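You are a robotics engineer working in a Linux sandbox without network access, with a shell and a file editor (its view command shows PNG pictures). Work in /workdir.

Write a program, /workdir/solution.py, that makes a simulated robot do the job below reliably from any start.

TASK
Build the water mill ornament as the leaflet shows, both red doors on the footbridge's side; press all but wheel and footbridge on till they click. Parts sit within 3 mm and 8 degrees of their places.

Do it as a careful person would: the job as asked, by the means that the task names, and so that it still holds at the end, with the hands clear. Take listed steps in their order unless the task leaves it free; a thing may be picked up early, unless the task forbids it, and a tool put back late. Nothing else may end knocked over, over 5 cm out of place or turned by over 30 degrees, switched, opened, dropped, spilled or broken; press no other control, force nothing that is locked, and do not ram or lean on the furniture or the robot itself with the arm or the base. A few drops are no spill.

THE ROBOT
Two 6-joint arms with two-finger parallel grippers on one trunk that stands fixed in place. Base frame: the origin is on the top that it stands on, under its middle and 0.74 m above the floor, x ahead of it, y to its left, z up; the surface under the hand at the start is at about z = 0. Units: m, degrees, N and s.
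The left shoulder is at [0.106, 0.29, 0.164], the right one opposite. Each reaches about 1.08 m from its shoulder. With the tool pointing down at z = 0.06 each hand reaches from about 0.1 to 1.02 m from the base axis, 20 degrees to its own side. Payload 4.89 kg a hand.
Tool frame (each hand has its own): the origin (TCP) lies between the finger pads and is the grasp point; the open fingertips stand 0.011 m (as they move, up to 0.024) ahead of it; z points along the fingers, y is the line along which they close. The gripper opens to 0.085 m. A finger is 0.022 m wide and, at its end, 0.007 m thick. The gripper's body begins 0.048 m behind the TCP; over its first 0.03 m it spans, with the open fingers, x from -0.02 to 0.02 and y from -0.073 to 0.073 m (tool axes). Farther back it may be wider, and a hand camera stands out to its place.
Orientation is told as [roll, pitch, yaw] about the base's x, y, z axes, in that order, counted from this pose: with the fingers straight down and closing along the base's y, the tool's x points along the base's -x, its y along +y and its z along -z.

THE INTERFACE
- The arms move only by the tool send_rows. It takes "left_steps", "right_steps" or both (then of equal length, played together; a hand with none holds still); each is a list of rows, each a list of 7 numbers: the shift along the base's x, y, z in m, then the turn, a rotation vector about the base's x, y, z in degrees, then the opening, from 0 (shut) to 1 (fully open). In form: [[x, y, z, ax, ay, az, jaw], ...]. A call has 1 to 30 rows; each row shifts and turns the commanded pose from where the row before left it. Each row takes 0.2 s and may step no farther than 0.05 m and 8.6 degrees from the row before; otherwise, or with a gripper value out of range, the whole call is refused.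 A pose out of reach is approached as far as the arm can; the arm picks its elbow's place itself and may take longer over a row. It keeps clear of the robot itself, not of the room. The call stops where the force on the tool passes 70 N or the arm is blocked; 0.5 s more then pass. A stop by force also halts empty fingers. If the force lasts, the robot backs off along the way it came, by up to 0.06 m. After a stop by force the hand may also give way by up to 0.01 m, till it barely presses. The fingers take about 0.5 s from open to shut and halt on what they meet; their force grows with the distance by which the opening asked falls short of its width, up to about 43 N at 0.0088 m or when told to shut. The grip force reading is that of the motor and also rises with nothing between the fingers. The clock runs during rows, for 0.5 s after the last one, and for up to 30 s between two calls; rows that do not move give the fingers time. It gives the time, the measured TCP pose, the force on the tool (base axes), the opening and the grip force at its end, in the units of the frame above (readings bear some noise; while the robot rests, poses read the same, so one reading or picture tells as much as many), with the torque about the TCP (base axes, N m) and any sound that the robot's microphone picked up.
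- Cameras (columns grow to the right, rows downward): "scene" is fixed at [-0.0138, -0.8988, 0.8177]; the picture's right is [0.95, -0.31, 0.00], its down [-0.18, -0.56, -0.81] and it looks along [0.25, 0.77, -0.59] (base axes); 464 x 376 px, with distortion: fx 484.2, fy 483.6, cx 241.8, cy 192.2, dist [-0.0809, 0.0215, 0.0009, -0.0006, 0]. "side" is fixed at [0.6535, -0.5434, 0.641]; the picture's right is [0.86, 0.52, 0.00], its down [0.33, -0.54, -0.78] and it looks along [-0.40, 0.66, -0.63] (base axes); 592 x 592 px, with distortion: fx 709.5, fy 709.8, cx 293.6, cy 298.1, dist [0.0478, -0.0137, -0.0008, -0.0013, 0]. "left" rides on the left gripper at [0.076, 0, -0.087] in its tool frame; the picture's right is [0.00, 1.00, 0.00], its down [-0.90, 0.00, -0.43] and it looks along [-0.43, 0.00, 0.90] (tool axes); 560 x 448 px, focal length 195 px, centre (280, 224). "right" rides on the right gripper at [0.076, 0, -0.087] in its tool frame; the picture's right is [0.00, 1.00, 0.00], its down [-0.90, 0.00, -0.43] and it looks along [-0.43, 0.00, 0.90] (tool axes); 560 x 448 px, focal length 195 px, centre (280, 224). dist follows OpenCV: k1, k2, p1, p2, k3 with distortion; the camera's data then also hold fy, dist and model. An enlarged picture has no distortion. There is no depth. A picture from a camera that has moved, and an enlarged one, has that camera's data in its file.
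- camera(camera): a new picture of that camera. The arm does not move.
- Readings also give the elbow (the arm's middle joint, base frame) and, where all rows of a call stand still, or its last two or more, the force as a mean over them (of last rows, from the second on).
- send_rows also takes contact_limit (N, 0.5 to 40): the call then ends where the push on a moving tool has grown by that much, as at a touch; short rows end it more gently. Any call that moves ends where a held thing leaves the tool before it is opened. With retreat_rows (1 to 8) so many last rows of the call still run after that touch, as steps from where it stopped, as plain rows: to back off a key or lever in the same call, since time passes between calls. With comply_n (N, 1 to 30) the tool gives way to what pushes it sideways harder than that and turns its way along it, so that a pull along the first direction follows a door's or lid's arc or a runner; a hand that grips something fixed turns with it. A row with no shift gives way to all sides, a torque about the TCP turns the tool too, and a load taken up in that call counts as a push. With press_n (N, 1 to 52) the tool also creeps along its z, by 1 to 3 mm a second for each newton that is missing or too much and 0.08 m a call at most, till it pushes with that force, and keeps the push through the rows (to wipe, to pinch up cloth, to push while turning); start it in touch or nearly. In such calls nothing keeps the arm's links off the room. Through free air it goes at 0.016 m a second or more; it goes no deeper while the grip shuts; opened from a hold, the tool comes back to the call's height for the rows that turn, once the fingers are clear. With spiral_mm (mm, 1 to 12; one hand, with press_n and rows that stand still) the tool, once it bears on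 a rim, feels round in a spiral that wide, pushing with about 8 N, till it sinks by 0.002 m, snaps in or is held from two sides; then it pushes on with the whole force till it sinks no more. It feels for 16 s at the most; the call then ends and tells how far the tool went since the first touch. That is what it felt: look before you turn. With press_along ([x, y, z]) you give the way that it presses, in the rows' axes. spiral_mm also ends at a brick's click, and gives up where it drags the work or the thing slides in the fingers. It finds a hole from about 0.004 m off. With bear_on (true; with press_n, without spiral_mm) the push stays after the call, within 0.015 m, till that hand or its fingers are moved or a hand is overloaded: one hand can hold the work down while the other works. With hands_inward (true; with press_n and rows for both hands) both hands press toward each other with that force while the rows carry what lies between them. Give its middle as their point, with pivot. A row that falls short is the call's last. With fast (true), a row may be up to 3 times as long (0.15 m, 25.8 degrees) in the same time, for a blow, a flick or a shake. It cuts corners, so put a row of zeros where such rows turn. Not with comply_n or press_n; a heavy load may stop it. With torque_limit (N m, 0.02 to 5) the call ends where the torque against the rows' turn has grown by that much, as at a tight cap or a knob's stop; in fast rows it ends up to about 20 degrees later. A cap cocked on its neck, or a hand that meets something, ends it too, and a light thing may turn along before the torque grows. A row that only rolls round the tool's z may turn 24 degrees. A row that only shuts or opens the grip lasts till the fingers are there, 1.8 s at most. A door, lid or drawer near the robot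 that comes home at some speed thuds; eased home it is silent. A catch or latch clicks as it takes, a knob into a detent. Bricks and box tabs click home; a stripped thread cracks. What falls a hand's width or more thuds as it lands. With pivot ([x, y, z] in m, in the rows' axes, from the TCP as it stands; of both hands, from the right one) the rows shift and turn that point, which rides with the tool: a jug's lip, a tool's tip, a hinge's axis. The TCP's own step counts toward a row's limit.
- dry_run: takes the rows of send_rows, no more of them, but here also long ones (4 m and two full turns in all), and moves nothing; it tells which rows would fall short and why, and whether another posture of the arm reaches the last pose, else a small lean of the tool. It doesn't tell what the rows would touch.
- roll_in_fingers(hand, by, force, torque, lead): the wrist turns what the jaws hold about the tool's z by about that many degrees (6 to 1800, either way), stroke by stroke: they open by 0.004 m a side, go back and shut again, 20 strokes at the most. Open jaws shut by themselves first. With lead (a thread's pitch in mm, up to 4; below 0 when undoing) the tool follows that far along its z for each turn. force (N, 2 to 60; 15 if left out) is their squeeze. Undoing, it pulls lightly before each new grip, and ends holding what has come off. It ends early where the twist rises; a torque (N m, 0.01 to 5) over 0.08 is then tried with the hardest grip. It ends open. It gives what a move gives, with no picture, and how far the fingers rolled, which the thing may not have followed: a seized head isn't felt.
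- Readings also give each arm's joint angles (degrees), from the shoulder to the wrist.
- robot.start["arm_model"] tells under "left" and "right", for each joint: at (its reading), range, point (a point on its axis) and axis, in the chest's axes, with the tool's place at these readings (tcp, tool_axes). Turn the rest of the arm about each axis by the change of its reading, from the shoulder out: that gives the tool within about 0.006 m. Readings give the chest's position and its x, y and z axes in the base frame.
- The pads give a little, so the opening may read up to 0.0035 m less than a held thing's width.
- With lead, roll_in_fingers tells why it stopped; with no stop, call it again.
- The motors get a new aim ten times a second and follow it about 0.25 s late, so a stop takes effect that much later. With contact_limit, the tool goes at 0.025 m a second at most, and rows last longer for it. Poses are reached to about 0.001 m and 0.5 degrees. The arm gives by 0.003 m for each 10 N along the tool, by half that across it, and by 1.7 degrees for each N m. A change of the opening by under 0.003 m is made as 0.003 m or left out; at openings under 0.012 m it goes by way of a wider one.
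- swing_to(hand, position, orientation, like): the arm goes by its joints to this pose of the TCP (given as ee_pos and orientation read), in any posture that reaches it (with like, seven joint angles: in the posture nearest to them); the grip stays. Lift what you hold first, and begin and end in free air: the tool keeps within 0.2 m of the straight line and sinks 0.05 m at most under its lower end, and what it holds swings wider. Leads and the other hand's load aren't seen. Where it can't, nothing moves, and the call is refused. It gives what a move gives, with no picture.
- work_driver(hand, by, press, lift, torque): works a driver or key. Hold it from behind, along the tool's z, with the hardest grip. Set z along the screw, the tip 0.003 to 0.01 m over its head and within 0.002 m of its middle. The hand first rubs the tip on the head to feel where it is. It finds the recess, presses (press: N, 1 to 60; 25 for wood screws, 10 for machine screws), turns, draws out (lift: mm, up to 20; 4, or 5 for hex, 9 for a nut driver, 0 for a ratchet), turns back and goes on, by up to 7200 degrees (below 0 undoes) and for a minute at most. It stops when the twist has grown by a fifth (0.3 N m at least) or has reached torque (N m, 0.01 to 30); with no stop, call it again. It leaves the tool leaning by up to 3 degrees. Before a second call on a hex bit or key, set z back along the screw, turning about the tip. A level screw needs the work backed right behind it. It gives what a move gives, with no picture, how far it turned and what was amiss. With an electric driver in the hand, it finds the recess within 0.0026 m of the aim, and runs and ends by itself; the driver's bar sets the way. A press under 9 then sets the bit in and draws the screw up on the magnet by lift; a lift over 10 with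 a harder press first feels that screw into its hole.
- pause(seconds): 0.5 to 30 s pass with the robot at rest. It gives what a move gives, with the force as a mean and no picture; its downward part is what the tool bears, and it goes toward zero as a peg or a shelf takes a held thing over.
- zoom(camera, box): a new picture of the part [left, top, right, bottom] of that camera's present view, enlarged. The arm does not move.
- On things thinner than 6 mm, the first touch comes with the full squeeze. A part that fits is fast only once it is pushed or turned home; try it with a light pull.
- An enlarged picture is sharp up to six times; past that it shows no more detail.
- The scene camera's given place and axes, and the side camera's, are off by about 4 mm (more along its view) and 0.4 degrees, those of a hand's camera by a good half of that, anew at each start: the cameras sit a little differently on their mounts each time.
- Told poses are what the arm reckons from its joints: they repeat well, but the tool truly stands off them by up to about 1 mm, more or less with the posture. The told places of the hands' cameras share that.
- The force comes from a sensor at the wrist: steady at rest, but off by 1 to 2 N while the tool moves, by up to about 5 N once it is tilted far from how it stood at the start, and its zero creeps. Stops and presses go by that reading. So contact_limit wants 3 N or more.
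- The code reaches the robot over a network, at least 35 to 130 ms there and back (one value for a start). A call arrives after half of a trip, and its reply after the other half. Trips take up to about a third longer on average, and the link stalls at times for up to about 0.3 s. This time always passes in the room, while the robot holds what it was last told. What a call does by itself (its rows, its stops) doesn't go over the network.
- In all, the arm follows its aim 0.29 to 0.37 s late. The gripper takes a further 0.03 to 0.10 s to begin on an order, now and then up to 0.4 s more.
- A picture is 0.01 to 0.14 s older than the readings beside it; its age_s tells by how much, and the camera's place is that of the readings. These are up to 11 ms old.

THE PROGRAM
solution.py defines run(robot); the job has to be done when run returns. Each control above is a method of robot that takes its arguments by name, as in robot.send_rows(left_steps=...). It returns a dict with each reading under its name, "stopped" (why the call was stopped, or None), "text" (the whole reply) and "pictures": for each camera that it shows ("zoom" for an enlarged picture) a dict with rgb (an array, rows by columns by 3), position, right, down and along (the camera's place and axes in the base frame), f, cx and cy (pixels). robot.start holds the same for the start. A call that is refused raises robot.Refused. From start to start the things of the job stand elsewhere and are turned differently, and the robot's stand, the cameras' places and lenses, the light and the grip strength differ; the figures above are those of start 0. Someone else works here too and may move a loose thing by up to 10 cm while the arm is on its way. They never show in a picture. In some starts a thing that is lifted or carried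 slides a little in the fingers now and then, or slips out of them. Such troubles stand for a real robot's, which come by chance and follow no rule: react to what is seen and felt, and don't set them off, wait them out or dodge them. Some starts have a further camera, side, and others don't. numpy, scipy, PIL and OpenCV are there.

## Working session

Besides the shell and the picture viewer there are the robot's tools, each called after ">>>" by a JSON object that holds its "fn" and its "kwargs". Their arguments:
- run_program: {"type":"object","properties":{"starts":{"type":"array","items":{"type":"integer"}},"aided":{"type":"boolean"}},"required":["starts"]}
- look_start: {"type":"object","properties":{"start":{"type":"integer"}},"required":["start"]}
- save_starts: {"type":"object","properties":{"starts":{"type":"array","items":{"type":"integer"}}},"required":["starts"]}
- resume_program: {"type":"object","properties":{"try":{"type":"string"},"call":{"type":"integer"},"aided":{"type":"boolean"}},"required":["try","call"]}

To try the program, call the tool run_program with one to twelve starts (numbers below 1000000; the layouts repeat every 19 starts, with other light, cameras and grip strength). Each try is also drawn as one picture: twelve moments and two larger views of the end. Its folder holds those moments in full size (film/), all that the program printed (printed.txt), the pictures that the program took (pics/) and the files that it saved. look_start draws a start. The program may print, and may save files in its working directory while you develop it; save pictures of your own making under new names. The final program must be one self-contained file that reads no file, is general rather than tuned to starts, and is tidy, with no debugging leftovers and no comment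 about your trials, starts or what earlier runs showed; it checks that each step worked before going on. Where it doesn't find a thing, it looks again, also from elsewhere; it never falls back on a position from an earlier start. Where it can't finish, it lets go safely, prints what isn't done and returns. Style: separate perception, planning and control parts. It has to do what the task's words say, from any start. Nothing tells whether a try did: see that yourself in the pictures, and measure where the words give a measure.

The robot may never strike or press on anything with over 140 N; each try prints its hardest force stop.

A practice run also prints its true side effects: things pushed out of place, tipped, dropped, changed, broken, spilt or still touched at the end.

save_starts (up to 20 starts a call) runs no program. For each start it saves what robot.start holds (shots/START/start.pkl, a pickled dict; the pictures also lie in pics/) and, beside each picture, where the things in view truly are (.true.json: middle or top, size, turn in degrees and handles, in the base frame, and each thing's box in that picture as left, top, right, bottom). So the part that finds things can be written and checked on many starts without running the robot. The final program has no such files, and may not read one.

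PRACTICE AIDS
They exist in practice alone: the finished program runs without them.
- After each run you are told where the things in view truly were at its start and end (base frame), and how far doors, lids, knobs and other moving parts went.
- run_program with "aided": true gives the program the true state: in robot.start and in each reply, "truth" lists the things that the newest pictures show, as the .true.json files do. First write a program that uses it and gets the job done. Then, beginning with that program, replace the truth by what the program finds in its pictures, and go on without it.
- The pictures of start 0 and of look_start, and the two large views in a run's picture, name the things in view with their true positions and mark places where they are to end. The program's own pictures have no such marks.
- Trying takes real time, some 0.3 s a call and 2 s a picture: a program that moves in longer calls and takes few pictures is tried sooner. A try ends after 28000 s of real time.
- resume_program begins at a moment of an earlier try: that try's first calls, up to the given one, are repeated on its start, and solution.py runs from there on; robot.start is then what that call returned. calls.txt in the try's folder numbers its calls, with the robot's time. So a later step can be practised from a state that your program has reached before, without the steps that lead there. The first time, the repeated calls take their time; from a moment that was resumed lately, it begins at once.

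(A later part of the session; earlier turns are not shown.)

```bash
cd /workdir; cat src/00_head* src/10_geometry* src/20_model* src/25_gripper*
```

```text
"""Builds the water mill ornament: model, perception, planning, control, and the job itself."""

import collections
import copy
import dataclasses
import functools
import itertools

import cv2
import numpy as np
from scipy import ndimage
from scipy.spatial import ConvexHull
from scipy.spatial.transform import Rotation


class Setback(Exception):
    """A step did not go as planned."""

# ---------------------------------------------------------------------------
# Geometry
# ---------------------------------------------------------------------------

MM = 0.001
EX, EY, EZ = np.eye(3)
SWATCHES = 1200

Edges = collections.namedtuple("Edges", "points tangents normal_a normal_b soft weights")
Swatches = collections.namedtuple("Swatches", "points normals paints area")


def first(items):
    return items[0]


def unit(v):
    return np.asarray(v, float) / max(np.linalg.norm(v), 1e-12)


def turn(axis, degrees):
    return Rotation.from_rotvec(unit(axis) * np.radians(degrees)).as_matrix()


def angle_between(a, b):
    return float(np.degrees(np.arccos(np.clip(unit(a) @ unit(b), -1.0, 1.0))))


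def heading(v):
    return float(np.degrees(np.arctan2(v[1], v[0])))


def swing(a, b):
    """The smallest rotation that takes direction a to direction b."""
    axis = np.cross(a, b)
    return turn(axis if axis.any() else np.cross(a, np.roll(a, 1)), angle_between(a, b))


class Pose:
    """A rigid placement: x -> R x + p."""

    def __init__(self, p=(0.0, 0.0, 0.0), R=None):
        self.p = np.array(p, float)
        self.R = np.eye(3) if R is None else np.array(R, float)

    def __matmul__(self, other):
        return Pose(self.R @ other.p + self.p, self.R @ other.R)

    def __call__(self, points):
        return np.asarray(points, float) @ self.R.T + self.p

    def inverse(self):
        return Pose(-self.R.T @ self.p, self.R.T)

    def shifted(self, by):
        return Pose(self.p + by, self.R)

    def backed(self, distance):
        """The same pose, drawn back along its own z."""
        return self.shifted(-distance * self.R[:, 2])

    def turned(self, R, about):
        return Pose(R @ (self.p - about) + about, R @ self.R)

    def gap(self, other):
        """Distance and angle (degrees) to another pose."""
        angle = Rotation.from_matrix(self.R.T @ other.R).magnitude()
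        return float(np.linalg.norm(self.p - other.p)), float(np.degrees(angle))


class Solid:
    """A convex body. `paint` names its colour; a `curved` one shows its facets only in outline."""

    def __init__(self, corners_mm, paint=None, curved=False, drawn=True):
        self.corners = np.array(corners_mm, float) * MM
        self.paint, self.drawn = paint, drawn
        hull = ConvexHull(self.corners)
        self.triangles, self.normals = self.corners[hull.simplices], hull.equations[:, :3]
        face = (np.abs(hull.equations[:, None] - hull.equations[None]).max(2) < 1e-6).argmax(1)
        self.planes = hull.equations[np.unique(face)]
        self.edges = []
        for a, neighbours in enumerate(hull.neighbors):
            for b in neighbours:
                if a < b and face[a] != face[b]:
                    ends = self.corners[np.intersect1d(hull.simplices[a], hull.simplices[b])]
                    soft = curved and self.normals[a] @ self.normals[b] > 0.92
                    self.edges.append((*ends, self.normals[a], self.normals[b], soft))


def box(x, y, z, paint=None, **options):
    return Solid(list(itertools.product(x, y, z)), paint, **options)


def ring(radius, z, centre=(0.0, 0.0), sides=24):
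    a = np.arange(sides) * 2 * np.pi / sides
    radius = radius * 2 / (1 + np.cos(np.pi / sides))
    return np.c_[centre[0] + radius * np.cos(a), centre[1] + radius * np.sin(a), np.full(sides, z)]


def lathe(profile, paint=None, centre=(0.0, 0.0), sides=24, axes=(0, 1, 2), drawn=True):
    """A turned body from (radius, height) pairs; `axes` lays it along another axis."""
    corners = np.vstack([ring(r, z, centre, sides) for r, z in profile])
    return Solid(corners[:, list(axes)], paint, curved=True, drawn=drawn)


def outline(corners_mm, normal=None):
    """A closed line on a surface; without a normal it runs round the z axis."""
    corners = np.array(corners_mm, float) * MM
    lines = []
    for a, b in zip(corners, np.roll(corners, -1, 0)):
        facing = unit((a + b) * [1, 1, 0] if normal is None else normal)
        lines.append((a, b, facing, facing, False))
    return lines


def points_along(a, b, spacing):
    count = max(1, round(np.linalg.norm(b - a) / spacing))
    return a + (b - a) * (np.arange(count)[:, None] + 0.5) / count


class Shape:
    """Solids and painted lines, with sample points on their edges and faces."""

    def __init__(self, solids, lines=(), spacing=2.0):
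        self.solids, self.lines, self.spacing = list(solids), list(lines), spacing * MM
        self.corners = np.vstack([s.corners for s in self.solids])
        self.low, self.high = self.corners.min(0), self.corners.max(0)
        self.middle, self.radius = (self.low + self.high) / 2, np.linalg.norm(self.high - self.low) / 2
        self.planes = np.vstack([s.planes for s in self.solids])
        self.paints = sorted({s.paint for s in self.solids if s.paint})
        self.firsts = np.cumsum([0] + [len(s.planes) for s in self.solids[:-1]])

    def edges(self):
        """Samples along everything that can show as an edge in a picture."""
        rows = []
        for a, b, na, nb, soft in [e for s in self.solids if s.drawn for e in s.edges] + self.lines:
            points = points_along(a, b, self.spacing)
            weight = min(1.0, 2 * np.linalg.norm(b - a) / len(points) / self.spacing)
            rows += [(point, unit(b - a), na, nb, soft, weight) for point in points]
        return Edges(*map(np.array, zip(*rows)))

    def swatches(self):
        """Samples spread evenly over the faces, each standing for the same area."""
        triangles = np.vstack([s.triangles for s in self.solids])
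        normals = np.vstack([s.normals for s in self.solids])
        paints = np.array([s.paint for s in self.solids for _ in s.normals])
        sides = triangles[:, 1:] - triangles[:, :1]
        areas = np.cumsum(np.linalg.norm(np.cross(sides[:, 0], sides[:, 1]), axis=1) / 2)
        steps = np.arange(SWATCHES) + 0.5
        index = np.searchsorted(areas, steps / SWATCHES * areas[-1])
        shares = steps[:, None] * [0.7548777, 0.5698403] % 1
        shares = np.where(shares.sum(1, keepdims=True) > 1, 1 - shares, shares)
        points = triangles[index, 0] + (shares[..., None] * sides[index]).sum(1)
        return Swatches(points, normals[index], paints[index], areas[-1] / SWATCHES)

    def skin(self):
        """Samples that stand for the body when its distance to another is measured."""
        samples = [points_along(a, b, 1.5 * self.spacing) for s in self.solids for a, b, *_ in s.edges]
        samples = np.vstack(samples + [self.corners])
        return samples[np.unique(np.rint(samples / (0.6 * self.spacing)), axis=0, return_index=True)[1]]

    def distances(self, points):
        """How far each point (in the shape's frame) is from it, at least; negative inside."""
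        return np.maximum.reduceat(points @ self.planes[:, :3].T + self.planes[:, 3], self.firsts, axis=1).min(1)

    def distance(self, points, limit):
        """The least distance of any of the points, if it is under the limit."""
        near = ((points > self.low - limit) & (points < self.high + limit)).all(1)
        return float(self.distances(points[near]).min(initial=limit))

    def hides(self, points, eye):
        """Which points are hidden from the eye by this shape (all in its own frame)."""
        hidden, sight = np.zeros(len(points), bool), eye - points
        centre = eye - self.middle
        near = centre @ centre - (sight @ centre) ** 2 / (sight ** 2).sum(1) < self.radius ** 2
        height = points[near] @ self.planes[:, :3].T + self.planes[:, 3] + 0.1 * MM
        rate = sight[near] @ self.planes[:, :3].T
        crossing = -height / np.where(np.abs(rate) < 1e-12, 1e-12, rate)
        enters = np.maximum.reduceat(np.where(rate < 0, crossing, 0.0), self.firsts, axis=1)
        leaves = np.minimum.reduceat(np.where(rate >= 0, crossing, 1.0), self.firsts, axis=1)
        hidden[near] = (np.maximum(enters, 0.0) < np.minimum(leaves, 1.0)).any(1)
        return hidden

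    def edges_seen_from(self, eye):
        """Indices of the edge samples that an eye (in the shape's frame) can see."""
        sight = eye - self.edges.points
        sight /= np.linalg.norm(sight, axis=1)[:, None]
        a, b = (sight * self.edges.normal_a).sum(1), (sight * self.edges.normal_b).sum(1)
        shown = np.flatnonzero(np.where(self.edges.soft, a * b < 0, np.maximum(a, b) > 0.12))
        return shown[~self.hides(self.edges.points[shown], eye)]


def clearance(shape, pose, bodies, limit):
    """How far a shape stays from the table top and from (shape, pose) bodies, up to the limit."""
    least = min(limit, pose(shape.corners)[:, 2].min())
    for other, other_pose in bodies:
        into = other_pose.inverse() @ pose
        if np.linalg.norm(into(shape.middle) - other.middle) < shape.radius + other.radius + limit:
            least = min(least, other.distance(into(shape.skin), limit), shape.distance(into.inverse()(other.skin), limit))
    return least
# ---------------------------------------------------------------------------
# Model of the kit (millimetres; every part stands on z = 0 as it is built in)
# ---------------------------------------------------------------------------

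ROCK_TOP = 18.0
ROCK_OUTLINE = [(-131.0, 17.9), (-124.4, 39.0), (-97.8, 55.2), (-58.8, 62.0), (-19.4, 64.7), (16.0, 66.0),
                (55.5, 63.7), (92.5, 54.2), (116.8, 37.4), (127.3, 17.8), (128.5, -1.8), (124.9, -21.1),
                (116.1, -41.3), (94.3, -59.2), (55.8, -68.5), (17.5, -69.1), (-22.4, -68.3), (-58.7, -66.8),
                (-99.6, -60.2), (-123.8, -42.6), (-128.5, -21.5)]
STREAM_BANKS = [((24.6, 57.8), (48.5, 52.4)), ((17.0, 23.4), (41.8, 22.1)), ((21.8, -14.1), (46.6, -14.9)),
                ((19.2, -40.0), (44.2, -38.9)), ((24.5, -63.1), (48.5, -57.6))]
RIPPLE = [(35.4, 52.6), (30.5, 22.7), (35.4, -14.4), (32.9, -57.9)]
MILL, BEARINGS, NOZZLE, CHIMNEY = (-32.0, 18.0), (30.0, 18.0), (72.0, 22.0), (-16.0, 0.0)
GREEN_PEG, RED_PEG, BRIDGE_PEGS = (-102.0, 2.0), (102.0, -16.0), ((9.0, -42.0), (57.0, -42.0))
LEAVES = [[(-2, 21), (-14.5, 40), (-16, 50), (-14.5, 56.5), (-7, 49), (1, 21)],
          [(-2, 21), (-10.3, 56), (-7, 70), (-3, 63), (1, 21)],
          [(-2, 21), (-4.2, 64), (1, 78), (4.8, 67), (2, 21)],
          [(0, 21), (4, 61), (9.5, 66), (11, 60), (9.5, 47), (2, 21)],
          [(1, 21), (4.5, 42), (10.5, 49), (16.7, 52), (17, 44), (13, 33)]]


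def spigot(centre, bottom, top, paint):
    steps = ((21.45, bottom), (21.45, top - 1.5), (19.95, top))
    return Solid([(centre[0] + a * h, centre[1] + b * h, z) for a in (-1, 1) for b in (-1, 1) for h, z in steps], paint)


def peg(centre, radius, bottom, top):
    return lathe([(radius, bottom), (radius, top - 1), (radius - 1, top)], None, centre, sides=16)


def fork(centre, inner, bottom, notch, top, paint):
    """Two notched posts that take the wheel's axle."""
    solids = []
    for side in (-1, 1):
        ys = (centre[1] + side * inner, centre[1] + side * (inner + 5))
        solids.append(box((centre[0] - 9, centre[0] + 9), ys, (bottom, notch), paint))
        prong = ((3.6, notch), (9, notch), (9, top), (5.8, top), (3.6, top - 4))
        solids += [Solid([(centre[0] + s * x, y, z) for y in ys for x, z in prong], paint) for s in (-1, 1)]
    return solids


def socket_lines(radius, groove):
    """The groove round a push-on foot and the hole under it."""
    return outline(ring(radius, groove - 0.5)) + outline(ring(radius, groove)) + outline(ring(3.3, 0), -EZ)


def base_shape():
    flat = lambda points, z=ROCK_TOP: np.c_[points, np.full(len(points), z)]
    left, right = np.array(STREAM_BANKS).transpose(1, 0, 2)
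    solids = [Solid(np.vstack([flat(ROCK_OUTLINE, 0), flat(ROCK_OUTLINE)]), "rock", drawn=False)]
    for a, b in zip(STREAM_BANKS, STREAM_BANKS[1:]):
        solids.append(Solid(np.vstack([flat(a + b, ROCK_TOP - 1), flat(a + b, ROCK_TOP + 0.12)]), "water", drawn=False))
    solids += [spigot(MILL, ROCK_TOP, 24, "grey"), peg(NOZZLE, 3, ROCK_TOP, 26)]
    solids += [peg(p, 3, ROCK_TOP, 27) for p in (GREEN_PEG, RED_PEG)] + [peg(p, 2.5, ROCK_TOP, 27) for p in BRIDGE_PEGS]
    solids += fork(BEARINGS, 12.5, ROCK_TOP, 48.8, 58, "rock") + [box((69, 75), (55, 75), (6, 12), drawn=False)]
    ripple = np.vstack([flat(RIPPLE) + 1.2 * EX, flat(RIPPLE)[::-1] - 1.2 * EX])
    lines = [flat(ROCK_OUTLINE), flat(np.vstack([left, right[::-1]])), ripple]
    return Shape(solids, [piece for line in lines for piece in outline(line, EZ)])


def storey_shape(height, paint):
    door = box((-7, 7), (-25.12, -24), (0, 24), "door", drawn=False)
    return Shape([box((-25, 25), (-25, 25), (0, height), paint), spigot((0, 0), height, height + 5, paint), door])


def roof_shape():
    gables = [(x, y, z) for x in (-26, 26) for y, z in ((-31, 8), (31, 8), (0, 34))]
    return Shape([box((-26, 26), (-27, 27), (0, 8), "red"), Solid(gables, "red"),
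                  box((-24, -8), (-8, 8), (26, 35), "grey"), peg(CHIMNEY, 3, 35, 42)])


def wheel_shape():
    """Its origin is the middle of the axle, which lies along y."""
    across = (0, 2, 1)
    solids = [lathe([(28, 7.5 * s), (28, 9.5 * s)], "brown", sides=32, axes=across) for s in (-1, 1)]
    solids += [lathe([(26.5, -7.5), (26.5, 7.5)], "brown", axes=across, drawn=False),
               lathe([(5.5, -11.7), (5.5, 11.7)], "brown", sides=16, axes=across, drawn=False),
               lathe([(2.4, -21), (3, -20.4), (3, 20.4), (2.4, 21)], "brown", sides=16, axes=across)]
    return Shape(solids, [line for s in (-1, 1) for line in outline(ring(20.5, 9.5 * s, sides=32)[:, across], s * EY)])


def bridge_shape():
    solids = [box((-32, 32), (-13, 13), (0, 4.6), "ochre")]
    for ys in ((-13, -10.6), (10.6, 13)):
        solids.append(box((-32, 32), ys, (15.2, 18.6), "ochre"))
        solids += [box((x - 2, x + 2), ys, (4.6, 15.2), "ochre") for x in range(-30, 31, 15)]
    return Shape(solids, [line for x in (-24, 24) for line in outline(ring(3.5, 4.6, (x, 0), 16), EZ)])


def air_stone_shape():
    return Shape([lathe([(6.5, 0), (7, 0.5), (7, 21), (6, 22)], "blue")], socket_lines(7, 9), spacing=1.2)


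def pot_shape():
    solids = [lathe([(6.3, 0), (6.9, 0.6), (6.9, 18)], "orange"), lathe([(6.9, 18), (7.5, 19), (7.5, 22)], "orange")]
    return Shape(solids, socket_lines(6.9, 9) + outline(ring(5, 22), EZ), spacing=1.2)


def plant_shape(paint):
    leaves = [Solid([(x, y, z) for x, z in leaf for y in (-1.2, 1.2)], paint, drawn=False) for leaf in LEAVES]
    foot = lathe([(9, 0), (9.5, 0.5), (9.5, 17), (3, 21)], paint)
    return Shape([foot] + leaves, socket_lines(9.5, 11), spacing=1.2)


def turns(axis, count):
    return tuple(turn(axis, 360 * k / count) for k in range(count))


# A box in a part whose two faces across `axis` take the pads; `cost` tells against it.
Pinch = collections.namedtuple("Pinch", "axis x y z cost", defaults=[0.0])
# Where the fingertips bear when they press a part home, how far apart, and their headings.
Push = collections.namedtuple("Push", "point opening headings")


@dataclasses.dataclass(eq=False)
class Part:
    name: str
    shape: Shape
    seat: tuple = (0, 0, 0)
    lead: float = 0.0             # how far it slides onto its peg
    pinches: tuple = ()
    push: Push = None             # None for the parts that do not click
    axle: np.ndarray = None       # the axis about which the gripped piece is round
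    same: tuple = turns(EZ, 1)    # turns that make no difference once it is built in
    alike: tuple = turns(EZ, 1)   # turns that do, but look much the same
    leafy: bool = False

    @property
    def spins(self):
        """Turns about the axle, where they change nothing."""
        return turns(EZ, 1) if self.axle is None or self.leafy else turns(self.axle, 12)

    def rests(self):
        """The attitudes in which it can lie on a flat top, the upright one first."""
        corners, downs = self.shape.corners - self.shape.swatches.points.mean(0), []
        for *down, offset in sorted(ConvexHull(corners).equations, key=lambda face: (face[2] > -0.999, -face[3])):
            nudged = np.array([swing(EZ, down) @ spin @ turn(EX, 12) @ EZ for spin in turns(EZ, 12)])
            steady = (corners @ nudged.T).max(0).min() > -offset - 0.1 * MM
            twins = [a @ b @ c @ down for a in self.same for b in self.alike for c in self.spins]
            if steady and not any(angle_between(twin, known) < 25 for twin in twins for known in downs):
                downs.append(down)
        return [swing(down, -EZ) for down in downs]


def storey(name, height, paint, level, lead):
    pinches = tuple(Pinch(axis, (-25, 25), (-25, 25), (0, height)) for axis in (0, 1))
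    return Part(name, storey_shape(height, paint), (*MILL, level), lead, pinches,
                Push((0, 0, height + 5), 0, range(0, 360, 90)), alike=turns(EZ, 4))


def stub(name, shape, seat, lead, radius):
    pinches = (Pinch(0, (-radius, radius), (0, 0), (1, 22)), Pinch(2, (-5, 5), (-5, 5), (0, 22), 2.0))
    return Part(name, shape, seat, lead, pinches, Push((0, 0, 22), 0, range(0, 360, 30)),
                axle=EZ, same=turns(EZ, 12), alike=turns(EX, 2))


def plant(name, paint, place):
    pinches = (Pinch(0, (-9.5, 9.5), (0, 0), (1, 17)), Pinch(1, (0, 0), (-9.5, 9.5), (1, 17)))
    return Part(name, plant_shape(paint), (*place, ROCK_TOP), 9, pinches, Push((0, 0, 19.2), 12, (0, 180)),
                axle=EZ, same=turns(EZ, 2), leafy=True)


BASE = Part("base", base_shape(), pinches=tuple(Pinch(0, (21, 39), y, (24, 58)) for y in ((0.5, 5.5), (30.5, 35.5))))
WHEEL_REST = Part("wheel rest", Shape([box((-30, 30), (-28, 28), (0, 5), "wood")] + fork((0, 0), 13, 5, 35, 44, None)))
WHEEL_ON_REST = Pose((0, 0, 38 * MM))
WHEEL = Part("wheel", wheel_shape(), (*BEARINGS, 51.8), 9,
             (Pinch(1, (-14, 14), (-9.5, 9.5), (11, 27)), Pinch(0, (-28, 28), (-9, 9), (0, 0), 3.0)),
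             axle=EY, same=turns(EZ, 2))

# In the leaflet's order. Seated, every part has the base's own axes, so both doors face the footbridge.
STEPS = [
    stub("air stone", air_stone_shape(), (*NOZZLE, ROCK_TOP), 8, 7.0),
    WHEEL,
    storey("stone storey", 40, "grey", ROCK_TOP, 6),
    storey("timbered storey", 34, "cream", 58, 5),
    Part("roof", roof_shape(), (*MILL, 92), 5,
         (Pinch(0, (-26, 26), (-14, 14), (0, 22)), Pinch(1, (-26, 26), (-31, 31), (8, 8), 3.0)),
         Push((4, 0, 34), 0, (90, 270)), alike=turns(EZ, 2)),
    stub("chimney pot", pot_shape(), (*np.add(MILL, CHIMNEY), 127), 7, 7.3),
    Part("footbridge", bridge_shape(), (*np.mean(BRIDGE_PEGS, 0), ROCK_TOP), 9,
         (Pinch(1, (-32, 32), (-13, 13), (0, 18.6)), Pinch(0, (-32, 32), (-13, 13), (0, 4.6), 2.0)), same=turns(EZ, 2)),
    plant("green plant", "green", GREEN_PEG),
    plant("red plant", "crimson", RED_PEG),
]

BOARD = Shape([box((-300, 300), (-145, 145), (0, 9), "board")], spacing=4.0)
BOARD_TOP = BOARD.high[2]
LEAFLET = Shape([Solid([(x, y, z) for x in (-212, 212) for y, z in ((0, 0), (0, 4), (120, 267), (195, 0))])], spacing=6.0)
TRUNK = Shape([box((-200, 62), (-60, 60), (0, 700))], spacing=8.0)
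def fingertip(opening):
    """How far the fingertips stand ahead of the TCP."""
    return float(np.sqrt(0.0571 ** 2 - (opening / 2 - 0.005) ** 2) - 0.0325)


@functools.lru_cache(maxsize=None)
def gripper_solids(opening_mm):
    """Pads, finger backs, linkage, body and the box on it, in the tool's frame."""
    half, tip = opening_mm / 2, fingertip(opening_mm * MM) / MM
    knee_y, knee_z = np.interp(half, (0, 25, 42.7), (63, 68, 69)), np.interp(half, (0, 25, 42.7), (-66, -77, -88))
    solids = []
    for s in (-1, 1):
        pad = [(half, tip), (half + 7.4, tip), (half, tip - 37.5), (half + 7.4, tip - 37.5)]
        back = [(half + 7, tip - 7), (half + 13.2, tip - 10), (half + 7, tip - 40), (half + 14.5, tip - 40)]
        outer = [(half + 10, tip - 38), (half + 30, tip - 45), (half + 34, tip - 52), (knee_y, knee_z),
                 (knee_y - 4, knee_z - 5), (30, -95)]
        inner = [(half, tip - 40), (half + 12, tip - 38), (half + 14, tip - 46), (7, -84), (20, -84)]
        for profile, width in ((pad, 11), (back, 8), (outer, 14), (inner, 18)):
            solids.append(Solid([(x, s * y, z) for x in (-width, width) for y, z in profile]))
    palm = [(x, s * y, z) for x in (-19, 19) for s in (-1, 1) for y, z in ((17, -45), (41, -79), (38, -100))]
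    return solids + [Solid(palm), lathe([(38, -96), (42, -200)], sides=12), box((-53, -36), (-18, 18), (-118, -82))]


@functools.lru_cache(maxsize=None)
def gripper_shape(opening_mm):
    """What the hand's camera can see of the hand."""
    return Shape(gripper_solids(opening_mm))


@functools.lru_cache(maxsize=None)
def hand_shape(opening_mm):
    """The whole hand, with its camera."""
    camera = [box((62, 97), (-12, 12), (-113, -79)), box((36, 62), (-12, 12), (-125, -96))]
    return Shape(gripper_solids(opening_mm) + camera, spacing=3.0)
```

```bash
cd /workdir; cat src/30_fit*
```

```text
# ---------------------------------------------------------------------------
# Perception: pictures and the fitting of shapes to their edges
# ---------------------------------------------------------------------------

# Hues are (log red/green, log blue/green) less those of the board: a range and its width.
PAINTS = {
    "board": ((0.0, 0.0), (0.0, 0.0), 0.035), "table": ((0.27, -0.32), (0.35, -0.41), 0.04),
    "paper": ((0.17, -0.16), (0.22, -0.23), 0.04), "rock": ((0.20, -0.21), (0.225, -0.25), 0.03),
    "water": ((-0.16, 0.09), (-0.28, 0.13), 0.035), "grey": ((0.11, -0.09), (0.19, -0.16), 0.03),
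    "cream": ((0.18, -0.21), (0.24, -0.29), 0.03), "red": ((0.72, -0.22), (1.2, -0.42), 0.09),
    "crimson": ((0.6, -0.07), (1.3, -0.25), 0.08), "brown": ((0.40, -0.22), (0.64, -0.46), 0.06),
    "wood": ((0.39, -0.32), (0.46, -0.46), 0.035), "ochre": ((0.38, -0.46), (0.47, -0.72), 0.04),
    "orange": ((0.58, -0.5), (0.74, -0.84), 0.06), "blue": ((-0.27, 0.2), (-0.48, 0.31), 0.045),
    "green": ((-0.15, -0.4), (-0.45, -1.1), 0.14), "door": ((0.55, -0.11), (1.1, -0.3), 0.1),
}


def slopes_of(rgb):
    """Brightness gradients of the three channels, in units of the picture's grain."""
    tone = cv2.GaussianBlur(np.sqrt(rgb.astype(np.float32) + 4.0), (0, 0), 0.9)
    across, down = cv2.Scharr(tone, cv2.CV_32F, 1, 0), cv2.Scharr(tone, cv2.CV_32F, 0, 1)
    grain = max(float(np.median(np.sqrt((across ** 2 + down ** 2).sum(2)))), 0.4)
    return across / grain, down / grain


def hues_of(rgb):
    tone = np.log(cv2.GaussianBlur(rgb.astype(np.float32), (0, 0), 1.0) + 6.0)
    return tone[..., ::2] - tone[..., 1:2]


class View:
    """One picture with the pose of its camera and the bodies that may stand in the way."""

    def __init__(self, picture, tool, mount, tint, screens=()):
        self.rgb = np.asarray(picture["rgb"])
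        self.f, self.centre = picture["f"], np.array([picture["cx"], picture["cy"]]) - 0.5
        self.tool, self.camera = tool, tool @ mount
        self.tint, self.screens = tint, list(screens)
        self.slopes, self.hues, self.likenesses = slopes_of(self.rgb), hues_of(self.rgb), {}

    def among(self, bodies):
        """The same view with further bodies in the way."""
        view = copy.copy(self)
        view.screens = self.screens + list(bodies)
        return view

    def pixels(self, points):
        local = self.camera.inverse()(points)
        return local[..., :2] / np.maximum(local[..., 2:], 1e-3) * self.f + self.centre

    def at_height(self, pixels, z):
        """The points at that height which show at these pixels."""
        flat = (np.asarray(pixels) - self.centre) / self.f
        rays = np.concatenate([flat, np.ones_like(flat[..., :1])], -1) @ self.camera.R.T
        return self.camera.p + rays * (z - self.camera.p[2]) / np.minimum(rays[..., 2:], -0.05)

    def inside(self, pixels, margin=0):
        rows, columns = self.rgb.shape[:2]
        return ((pixels >= margin) & (pixels <= [columns - 1 - margin, rows - 1 - margin])).all(-1)

    def shows(self, points, margin=0):
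        shown = self.inside(self.pixels(points), margin)
        shown[shown] = in_sight(points[shown], self.camera.p, self.screens)
        return shown

    def likeness(self, paint):
        """How much each pixel looks like that paint, from 0 to 1."""
        if paint not in self.likenesses:
            start, end, width = map(np.float32, PAINTS[paint])
            offset, span = self.hues - np.float32(self.tint) - start, end - start
            offset -= np.clip(offset @ span / max(span @ span, 1e-9), 0, 1)[..., None] * span
            self.likenesses[paint] = 1 / (1 + ((offset ** 2).sum(2) / (1.5 * width) ** 2) ** 2)
        return self.likenesses[paint]


def in_sight(points, eye, screens):
    free = np.ones(len(points), bool)
    for shape, pose in screens:
        back = pose.inverse()
        free[free] = ~shape.hides(back(points[free]), back(eye))
    return free


def sample(image, pixels):
    pixels = np.asarray(pixels, np.float32)
    return cv2.remap(image, pixels[..., 0], pixels[..., 1], cv2.INTER_LINEAR, borderMode=cv2.BORDER_REPLICATE)


class Probes:
    """Short scans across the edges that a shape at a pose should show in one view."""

    def __init__(self, shape, pose, view, reach, skip=1):
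        index = shape.edges_seen_from(pose.inverse()(view.camera.p))[::skip]
        points = pose(shape.edges.points[index])
        keep = view.shows(points, margin=4)
        self.index, self.points = index[keep], points[keep]
        self.weights = shape.edges.weights[self.index]
        self.at = view.pixels(self.points)
        along = view.pixels(self.points + 0.1 * MM * shape.edges.tangents[self.index] @ pose.R.T) - self.at
        along /= np.maximum(np.linalg.norm(along, axis=1), 1e-9)[:, None]
        self.normal = np.c_[-along[:, 1], along[:, 0]]
        local = view.camera.inverse()(self.points)
        slant = -(self.normal * local[:, :2]).sum(1) / local[:, 2]
        self.pull = np.c_[self.normal, slant] @ view.camera.R.T
        self.scale = view.f / local[:, 2]
        self.view = view
        if len(self.index):
            self._scan(reach, along)

    def _scan(self, reach, along):
        half = int(np.clip(np.ceil(reach * np.median(self.scale)), 3, 110))
        steps = np.arange(-half, half + 1)
        grid = self.at[:, None] + steps[None, :, None] * self.normal[:, None]
        across, down = (sample(g, grid) for g in self.view.slopes)
        crossing = across * self.normal[:, None, :1] + down * self.normal[:, None, 1:]
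        running = across * along[:, None, :1] + down * along[:, None, 1:]
        slope = np.linalg.norm(crossing, axis=2)
        before, here, after = slope[:, :-2], slope[:, 1:-1], slope[:, 2:]
        clear = np.maximum(here - 1.5 * np.linalg.norm(running, axis=2)[:, 1:-1] - 1.0, 0.0)
        self.strength = np.where((here > before) & (here >= after), clear / (clear + 3.0), 0.0)
        fine = 0.5 * (before - after) / np.minimum(before - 2 * here + after, -1e-6)
        self.offsets = (steps[1:-1] + np.clip(fine, -0.5, 0.5)) / self.scale[:, None]

    def nearest(self, shift, width):
        """Offset and merit of the best picture edge near each probe, once it is moved by `shift`."""
        width = np.maximum(width, 0.6 / self.scale)[:, None]
        merit = self.strength * np.exp(-0.5 * ((self.offsets - shift[:, None]) / width) ** 2)
        best = merit.argmax(1)[:, None]
        return np.take_along_axis(self.offsets, best, 1)[:, 0], np.take_along_axis(merit, best, 1)[:, 0]

    def scores(self, shifts, width):
        """Summed merit for many trial shifts (trials by probes) at once."""
        spread = max(width * float(np.median(self.scale)), 0.8)
        bell = -0.5 * (np.arange(-int(3 * spread), int(3 * spread) + 1)[None] / spread) ** 2
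        table = np.exp(ndimage.grey_dilation(np.log(self.strength + 1e-4), structure=bell, mode="constant", cval=-9))
        table = np.pad(table - 0.5 * table.mean(1, keepdims=True), ((0, 0), (1, 1)))
        column = np.rint(shifts * self.scale).astype(int) + table.shape[1] // 2
        return table[np.arange(len(table)), np.clip(column, 0, table.shape[1] - 1)] @ self.weights

    def rates(self, pivot):
        """How each probe's edge moves with a shift of the shape and a turn about the pivot."""
        return np.c_[self.pull, np.cross(self.points - pivot, self.pull)]


def paint_match(shape, pose, view, shifts=np.zeros((1, 3)), skip=1):
    """For each paint of a shape (rows) and each shift: the area that shows in that paint less the area
    that should and does not. Also the area that should."""
    swatches, eye = shape.swatches, pose.inverse()(view.camera.p)
    sight = eye - swatches.points
    areas = (sight * swatches.normals).sum(1) / np.linalg.norm(sight, axis=1) * swatches.area * skip
    index = np.flatnonzero(areas > 0)[::skip]
    index = index[~shape.hides(swatches.points[index], eye)]
    index = index[view.shows(pose(swatches.points[index]))]
    slides = view.pixels(pose(shape.middle) + shifts) - view.pixels(pose(shape.middle))
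    evidence, area = np.zeros((len(shape.paints), len(shifts))), np.zeros(len(shape.paints))
    for row, paint in enumerate(shape.paints):
        own = index[swatches.paints[index] == paint]
        if len(own):
            pixels = view.pixels(pose(swatches.points[own]))[None] + slides[:, None]
            evidence[row], area[row] = (2 * sample(view.likeness(paint), pixels) - 1) @ areas[own], areas[own].sum()
    return evidence, area


def paint_tally(shape, pose, views):
    """Evidence and area of each paint, summed over the views."""
    matches = [paint_match(shape, pose, view) for view in views]
    return sum(evidence[:, 0] for evidence, _ in matches), sum(area for _, area in matches)


def agreement(shape, pose, views):
    """From 1 where the shape shows wholly in its own paints to -1 where it does not at all."""
    evidence, area = paint_tally(shape, pose, views)
    return evidence.sum() / (area.sum() + 20 * MM ** 2)


def moved(pose, twist, pivot):
    return pose.turned(Rotation.from_rotvec(twist[3:]).as_matrix(), pivot).shifted(twist[:3])


def freedom(shift_mm, turn_degrees, axes=np.eye(3)):
    """How far a pose may be off, along and about the given axes, as a matrix of twists."""
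    spread = np.zeros((6, 6))
    spread[:3, :3] = axes * np.multiply(shift_mm, MM)
    spread[3:, 3:] = axes * np.radians(turn_degrees)
    return spread


def search_pose(shape, pose, views, spread):
    """Coarse alignment by trying many poses within the spread."""
    rng = np.random.default_rng(0)
    for shrink in (1.0, 0.4):
        pivot = pose(shape.middle)
        reach = shrink * (np.linalg.norm(spread[:3], 2) + 0.6 * shape.radius * np.linalg.norm(spread[3:], 2))
        probes = [p for p in (Probes(shape, pose, v, 2.5 * reach, skip=2) for v in views) if len(p.index)]
        if not probes:
            return pose
        rates = [p.rates(pivot) @ spread * shrink for p in probes]
        leaders = np.zeros((1, 6))
        for scatter in (1.0, 0.4, 0.2, 0.1):
            trials = np.vstack([leaders, leaders[rng.integers(len(leaders), size=1200)]
                                + scatter * rng.standard_normal((1200, 6))])
            score = sum(p.scores(trials @ r.T, 0.25 * scatter * reach) for p, r in zip(probes, rates))
            leaders = trials[np.argsort(-score)[:12]]
        pose = moved(pose, spread @ leaders[0] * shrink, pivot)
    return pose


def refine_pose(shape, pose, views, spread, widths=(0.6, 0.35, 0.2, 0.15)):
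    """Least-squares alignment to the nearest edges. Returns the pose and the share of edges found."""
    total, share = np.zeros(6), 0.0
    for width in np.multiply(widths, MM):
        pivot = pose(shape.middle)
        probes = [p for p in (Probes(shape, pose, v, 4 * width) for v in views) if len(p.index)]
        if sum(len(p.index) for p in probes) < 12:
            return pose, 0.0
        rates = [p.rates(pivot) @ spread for p in probes]
        weights = np.concatenate([p.weights for p in probes])
        all_rates, step = np.vstack(rates), np.zeros(6)
        for _ in range(4):
            found = [p.nearest(r @ step, width) for p, r in zip(probes, rates)]
            offsets, merit = (np.concatenate(column) for column in zip(*found))
            trust = weights * merit / (0.3 * MM) ** 2
            step = np.linalg.solve(all_rates.T @ (all_rates * trust[:, None]) + np.eye(6),
                                   all_rates.T @ (trust * offsets) - total)
        total += step
        pose = moved(pose, spread @ step, pivot)
        share = float(weights @ merit / weights.sum())
    return pose, share


def fit_pose(shape, pose, views, spread):
    return refine_pose(shape, search_pose(shape, pose, views, spread), views, spread)


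def fit_mount(shape, pose, views, mount, spread):
    """The camera's place on the hand and the shape's pose that make all the views agree."""
    seen = [fit_pose(shape, pose, [view], freedom(3.5, 1.0)) for view in views]
    prior = np.block([[spread, np.zeros((6, 6))], [np.zeros((6, 6)), freedom(2.0, 0.4)]])
    pivot, rows, offsets = pose(shape.middle), [], []
    for view, (found, share) in zip(views, seen):
        probes = Probes(shape, found, view, 1 * MM)
        root = np.sqrt(probes.weights / max(probes.weights.sum(), 1.0) * share * 8) / (0.1 * MM)
        by_mount = -probes.rates(view.camera.p) @ np.kron(np.eye(2), view.tool.R)
        rows.append(np.c_[probes.rates(pivot), by_mount] @ prior * root[:, None])
        offsets.append(((probes.points - pose(shape.edges.points[probes.index])) * probes.pull).sum(1) * root)
    rows, offsets = np.vstack(rows), np.concatenate(offsets)
    step = prior @ np.linalg.solve(rows.T @ rows + np.eye(12), rows.T @ offsets)
    return moved(mount, step[6:], mount.p), moved(pose, step[:6], pivot)
```

```bash
cd /workdir; cat src/40_scene*
```

```text
# ---------------------------------------------------------------------------
# Perception: finding things in an overview
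# ---------------------------------------------------------------------------

Guess = collections.namedtuple("Guess", "pose oddity spread")
AT_REST = freedom((1.5, 1.5, 0.01), (0.02, 0.02, 3))
ROUGHLY = freedom((2, 2, 0.5), (1.5, 1.5, 3))
ANYHOW = freedom((2, 2, 2), (5, 5, 3))
BOARD_ASTRAY = freedom((3, 3, 0.05), (0.01, 0.01, 0.5))


class Scene:
    """What is known of the things on the table."""

    def __init__(self):
        self.board = self.leaflet = None
        self.clutter = []
        self.poses, self.exact = {}, set()
        self.built, self.clicked = [], set()

    def seat(self, part):
        return self.poses[BASE] @ Pose(np.multiply(part.seat, MM))

    def place(self, part, pose, exact=False):
        """Notes a new pose; what is built on the base goes along with it."""
        self.poses[part] = pose
        (self.exact.add if exact else self.exact.discard)(part)
        self.poses.update({built: self.seat(built) for built in self.built if BASE in self.poses})

    def forget(self, part):
        """Drops a pose that has proved wrong; without the base, what is built on it has none either."""
        for lost in [part] + (self.built if part is BASE else []):
            self.poses.pop(lost, None)
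            self.exact.discard(lost)
        if part in self.built:
            self.built.remove(part)

    def parts(self, *left_out):
        return [(part.shape, pose) for part, pose in self.poses.items() if part not in left_out]

    def bodies(self, *left_out):
        return [(TRUNK, Pose()), (BOARD, self.board), (LEAFLET, self.leaflet)] + self.clutter + self.parts(*left_out)

    def board_margin(self, points):
        """How far inside the board's edges these points lie."""
        return (BOARD.high - np.abs(self.board.inverse()(points)))[..., :2].min(-1)

    def floor(self, part, point):
        """Height of what a part whose middle is over this point would lie on."""
        if part is not BASE and BASE in self.poses:
            over = self.poses[BASE].inverse()(point) * [1, 1, 0] + 0.5 * ROCK_TOP * MM * EZ
            if BASE.shape.distances(over[None])[0] < 0:
                return self.poses[BASE](over * [1, 1, 2])[2]
        return BOARD_TOP if self.board_margin(point) > -3 * MM or part is BASE else 0.0

    def set_down(self, part, attitude, point):
        """The part's pose when it lies in that attitude with its middle over the point."""
        pose = Pose(point - attitude @ part.shape.middle, attitude)
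        return pose.shifted((self.floor(part, point) - pose(part.shape.corners)[:, 2].min()) * EZ)

    def lying_flat(self, base):
        return self.set_down(BASE, turn(EZ, heading(base.R[:, 0])), base(BASE.shape.middle))

    def misfit(self, part):
        """Distance and angle between a part and its seat."""
        pose, seat = self.poses[part], self.seat(part)
        if part.axle is not None and not part.leafy:
            axles = pose.R @ part.axle, seat.R @ part.axle
            return pose.gap(seat)[0], min(angle_between(axles[0], same @ axles[1]) for same in part.same)
        return min((pose.gap(seat @ Pose(R=same)) for same in part.same), key=lambda gap: gap[1])

    def is_seated(self, part):
        """Parts that click stand a little proud until they are pressed."""
        distance, angle = self.misfit(part)
        return distance < (4.0 if part.push else 2.2) * MM and angle < 6


def find_tint(view):
    """The board's hue in this camera's pictures: the bluest that covers a good part of the picture."""
    hues = view.hues[view.rgb[..., 1] > 40]
    counts, levels, _ = np.histogram2d(*hues.T, bins=100, range=[(-0.5, 0.5)] * 2)
    common = levels[np.argwhere(49 * ndimage.uniform_filter(counts, 7) > 0.03 * view.rgb[..., 1].size)]
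    if not len(common):
        raise Setback("the board is not in sight")
    tint = common[np.argmax(common @ [-1, 1])]
    for _ in range(3):
        tint = np.median(hues[np.linalg.norm(hues - tint, axis=1) < 0.06], 0)
    return tint


def find_board(view):
    """The board's pose, its y axis pointing away from the robot."""
    mask = cv2.morphologyEx(np.uint8(view.likeness("board") > 0.5), cv2.MORPH_OPEN, np.ones((3, 3)))
    labels, _ = ndimage.label(mask)
    sizes = np.bincount(labels[labels > 0], minlength=2)
    points = view.at_height(np.argwhere(sizes[labels] > 0.1 * sizes.max())[:, ::-1], BOARD_TOP)[:, :2]
    points = points[np.linalg.norm(points - np.median(points, 0), axis=1) < 1.4 * BOARD.radius]
    centre, sides, angle = cv2.minAreaRect(np.float32(points))
    if np.abs(np.sort(sides)[::-1] - 2 * BOARD.high[:2]).max() > 0.03:
        raise Setback("the board is not wholly in sight")
    yaw = (angle + (90 if sides[0] < sides[1] else 0)) % 180 - 180
    return fit_pose(BOARD, Pose((*centre, 0), turn(EZ, yaw)), [view], BOARD_ASTRAY)[0]


def find_leaflet(view, board):
    """The pose of the leaflet's foot, the line beyond the board where the paper begins; None if there is none."""
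    step = 1.5 * MM
    grid = np.dstack([*np.meshgrid(np.arange(-0.33, 0.33, step), np.arange(0.14, 0.3, step)), np.zeros((107, 440))])
    found = []
    for yaw in range(-8, 9):
        frame = board @ Pose(R=turn(EZ, yaw))
        paper = sample(view.likeness("paper"), view.pixels(frame(grid)))
        rise = ndimage.uniform_filter(paper[2:] - paper[:-2], (1, round(2 * LEAFLET.high[0] / step)), mode="constant")
        row, column = np.unravel_index(rise.argmax(), rise.shape)
        found.append((rise.max(), frame @ Pose(grid[row + 1, column])))
    strength, pose = max(found, key=first)
    return pose if strength > 0.2 else None


def refit_fixtures(scene, view):
    scene.board = fit_pose(BOARD, scene.board, [view], BOARD_ASTRAY)[0]
    scene.leaflet = find_leaflet(view, scene.board) or scene.leaflet


def find_clutter(view, board):
    """Mounds that stand for whatever large, coloured things lie beside the board."""
    step = 3 * MM
    across, along = np.meshgrid(np.arange(-0.6, 0.6, step), np.arange(-0.2, 0.25, step))
    grid = board(np.dstack([across, along, 0 * along]))
    plain = np.max([view.likeness(paint) for paint in ("table", "board", "rock", "grey")], 0)
    odd = (sample(plain, view.pixels(grid)) < 0.1) & (np.abs(across) > BOARD.high[0] + 0.01)
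    odd[odd] = view.shows(grid[odd])
    labels, count = ndimage.label(ndimage.binary_opening(odd, np.ones((3, 3))))
    mounds = []
    for foot in (grid[labels == label] for label in range(1, count + 1)):
        if len(foot) * step ** 2 > 0.006:
            foot = foot[ConvexHull(foot[:, :2]).vertices]
            top = (foot + foot.mean(0)) / 2 + 0.09 * EZ
            mounds.append((Shape([Solid(np.vstack([foot, top]) / MM)], spacing=6.0), Pose()))
    return mounds


def likely_places(part, view, scene, count=3):
    """Points where a patch of the part's paint and size stands out from its surroundings."""
    shrink, height = 3, BOARD_TOP + min(part.shape.high - part.shape.low) / 2
    paint = "water" if part is BASE else part.shape.solids[0].paint
    likeness = cv2.resize(view.likeness(paint), None, fx=1 / shrink, fy=1 / shrink, interpolation=cv2.INTER_AREA)
    size = min(0.3 * part.shape.radius, 0.012) * view.f / (view.camera.p[2] - height) / shrink
    standout = cv2.GaussianBlur(likeness, (0, 0), size) - 1.3 * cv2.GaussianBlur(likeness, (0, 0), 3 * size)
    peaks = np.argwhere((standout == ndimage.maximum_filter(standout, int(4 * size) | 1)) & (standout > 0.05))
    points = view.at_height((peaks[np.argsort(-standout[tuple(peaks.T)])][:, ::-1] + 0.5) * shrink, height)
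    hiding = view.screens + scene.clutter + [(LEAFLET, scene.leaflet)]
    apart = np.min([mound.distances(points) for mound, _ in scene.clutter] + [np.ones(len(points))], 0) > 0.012
    return points[apart & (scene.board_margin(points) > -0.2) & in_sight(points, view.camera.p, hiding)][:count]


def slide(part, pose, view, reach):
    """How well the picture's colours bear out the best level shift of a pose, and the shifted pose."""
    shifts = reach * np.array(list(itertools.product(np.linspace(-1, 1, 9), np.linspace(-1, 1, 9), [0])))
    evidence = paint_match(part.shape, pose, view, shifts, skip=3)[0].sum(0)
    return evidence.max(), pose.shifted(shifts[evidence.argmax()])


def guesses_at(part, points, view, scene):
    """The poses at rest near these points that suit the colours best, each with how unusual it is."""
    radius, found = part.shape.radius, []
    for point, rest in itertools.product(points, part.rests if part in STEPS else part.rests[:1]):
        _, pose = max((slide(part, scene.set_down(part, spin @ rest, point), view, 0.35 * radius)
                       for spin in turns(EZ, 24)), key=first)
        evidence, pose = max((slide(part, pose.turned(turn(EZ, yaw), pose(part.shape.middle)), view, 0.08 * radius)
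                              for yaw in (-5, 0, 5)), key=first)
        found.append((evidence, scene.set_down(part, pose.R, pose(part.shape.middle))))
    guesses = [Guess(pose, 0.0 if part.axle is EZ or (pose.R[2, 2] > 0.99 and part is not WHEEL) else 0.3, AT_REST)
               for evidence, pose in sorted(found, key=first, reverse=True)[:5] if evidence > 0]
    if part is WHEEL and WHEEL_REST in scene.poses:
        cradled = scene.poses[WHEEL_REST] @ WHEEL_ON_REST
        guesses += [Guess(Pose(cradled.p, turn(EZ, heading(cradled.R[:, k]))), 0.05, ANYHOW) for k in (0, 1)]
    return guesses


def best_guess(part, guesses, views):
    """The guess that the views bear out best, fitted to them; None if they bear out none."""
    fits = [(guess, *fit_pose(part.shape, guess.pose, views, guess.spread)) for guess in guesses]
    tallies = [np.sum(paint_tally(part.shape, pose, views), 1) for _, pose, _ in fits]
    verdicts = [(share + evidence / max(area for _, area in tallies) - guess.oddity, guess._replace(pose=pose))
                for (guess, pose, share), (evidence, area) in zip(fits, tallies)
                if evidence > 0.05 * area and share + evidence / area > 0.45]
    return max(verdicts, key=first, default=(0, None))[1]


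def locate(part, view, scene):
    """The part's pose, or None where the overview does not show it."""
    guesses = guesses_at(part, likely_places(part, view, scene), view, scene)
    best = best_guess(part, [guess._replace(spread=ROUGHLY) for guess in guesses], [view])
    return best and best.pose


def still_there(part, pose, view):
    """False where the overview shows the part's place and the part is not in it."""
    evidence, area = np.sum(paint_tally(part.shape, pose, [view]), 1)
    if area < 0.25 * part.shape.radius ** 2:
        return True
    better, _ = slide(part, pose, view, 0.012)
    return evidence > 0 and evidence > better - 0.3 * area


def revise(scene, view, parts):
    """Brings what is known of these parts up to date with an overview."""
    for part in parts:
        if part in scene.poses and part not in scene.clicked:
            if not still_there(part, scene.poses[part], view.among(scene.parts(part))):
                scene.forget(part)
    for part in parts:
        if part not in scene.poses and part not in scene.built:
            pose = locate(part, view.among(scene.parts()), scene)
            if pose:
                scene.place(part, pose)


def mount_from_base(scene, views, mount):
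    """The camera's place on the hand, the base's pose, and whether it lay flat, which fixes the heights."""
    views = [view.among((part.shape, scene.poses[part]) for part in scene.built) for view in views]
    pose, _ = fit_pose(BASE.shape, scene.poses[BASE], views[:1], freedom((4, 4, 3), (3, 3, 1.5)))
    found, pose = fit_mount(BASE.shape, pose, views, mount, freedom((4, 4, 3), (2, 2, 2)))
    flat = angle_between(pose.R[:, 2], EZ) < 1.2
    if flat:
        found, pose = fit_mount(BASE.shape, scene.lying_flat(pose), views, mount, freedom((3, 3, 0.05), (0.05, 0.05, 2)))
    for view in views:
        view.camera = view.tool @ found
    if min(refine_pose(BASE.shape, pose, [view], freedom(0.3, 0.2))[1] for view in views) < 0.22:
        scene.forget(BASE)
        raise Setback("the views of the base do not agree")
    return found, pose, flat


def identify(part, views, scene):
    """The part's exact pose from close views of its known place, and whether the way round is certain."""
    known = scene.poses[part]
    guesses = [Guess(known, 0.1, ANYHOW)] + guesses_at(part, [known(part.shape.middle)], views[0], scene)
    best = best_guess(part, guesses, views)
    if best is None:
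        return None, False
    verdicts = []
    for alike in part.alike:
        twin = best.pose @ Pose().turned(alike, part.shape.middle)
        pose, share = fit_pose(part.shape, twin, views, best.spread)
        evidence, area = paint_tally(part.shape, pose, views)
        weakest = (evidence / (area + 40 * MM ** 2)).min()
        verdicts.append((share + (weakest if len(area) > 1 else 0), weakest, pose))
    (merit, weakest, pose), *others = sorted(verdicts, key=first, reverse=True)
    if part.leafy:
        pose = with_leaves_fitted(part, pose, views)
    return pose, not others or (weakest > 0 and merit > others[0][0] + 0.08)


def with_leaves_fitted(part, pose, views):
    """The plant's pose, turned about its stem to suit the leaves."""
    for spins in (np.arange(0, 360, 6), np.arange(-9, 9.1, 1)):
        poses = [pose @ Pose(R=turn(EZ, spin)) for spin in spins]
        scores = np.array([paint_tally(part.shape, turned, views)[0].sum() for turned in poses])
        pose = poses[ndimage.gaussian_filter1d(scores, 1.0).argmax()]
    return pose


def pinpoint(part, pose, view):
    """A known pose, put right sideways by one close view; None if the part is no longer there."""
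    spread = freedom((2.5, 2.5, 0.5), (0.2, 0.2, 0.8)) if part is BASE else freedom((1.2, 1.2, 0.01), (0.01, 0.01, 0.8))
    found, share = fit_pose(part.shape, pose, [view], spread)
    fits = share + agreement(part.shape, found, [view]) > 0.5
    return found if fits and found.gap(pose)[0] < 3.5 * spread[0, 0] else None


def has_gone(part, pose, view):
    """Whether the view shows the bare board where the part was."""
    points = pose(part.shape.swatches.points[::4])
    points = points[view.shows(points)]
    return len(points) > SWATCHES / 16 and sample(view.likeness("board"), view.pixels(points)[None]).mean() > 0.6


def as_gripped(grip, held):
    """A part's pose in the tool's frame once the pads have centred and squared it."""
    middle = held(grip.tool.backed(-0.7 * fingertip(grip.width * MM)).p)
    return held.turned(swing(held.R @ grip.tool.R[:, 1], EY), middle).shifted(-middle[1] * EY)


def place_in_hand(part, held, view):
    """Where a gripped part sits in the hand: as it was taken, unless the picture clearly shows it has slid."""
    tool, pose = view.tool, view.tool @ held
    across = np.cross(tool.R[:, 1], EZ)
    axes = np.c_[unit(across), tool.R[:, 1], unit(np.cross(across, tool.R[:, 1]))]
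    _, as_taken = refine_pose(part.shape, pose, [view], freedom(0.25, 0.4))
    slid, share = fit_pose(part.shape, pose, [view], freedom((1.0, 0.2, 3.0), (0.3, 4.0, 0.3), axes))
    return tool.inverse() @ slid if share > as_taken + 0.1 and agreement(part.shape, slid, [view]) > 0 else held
```

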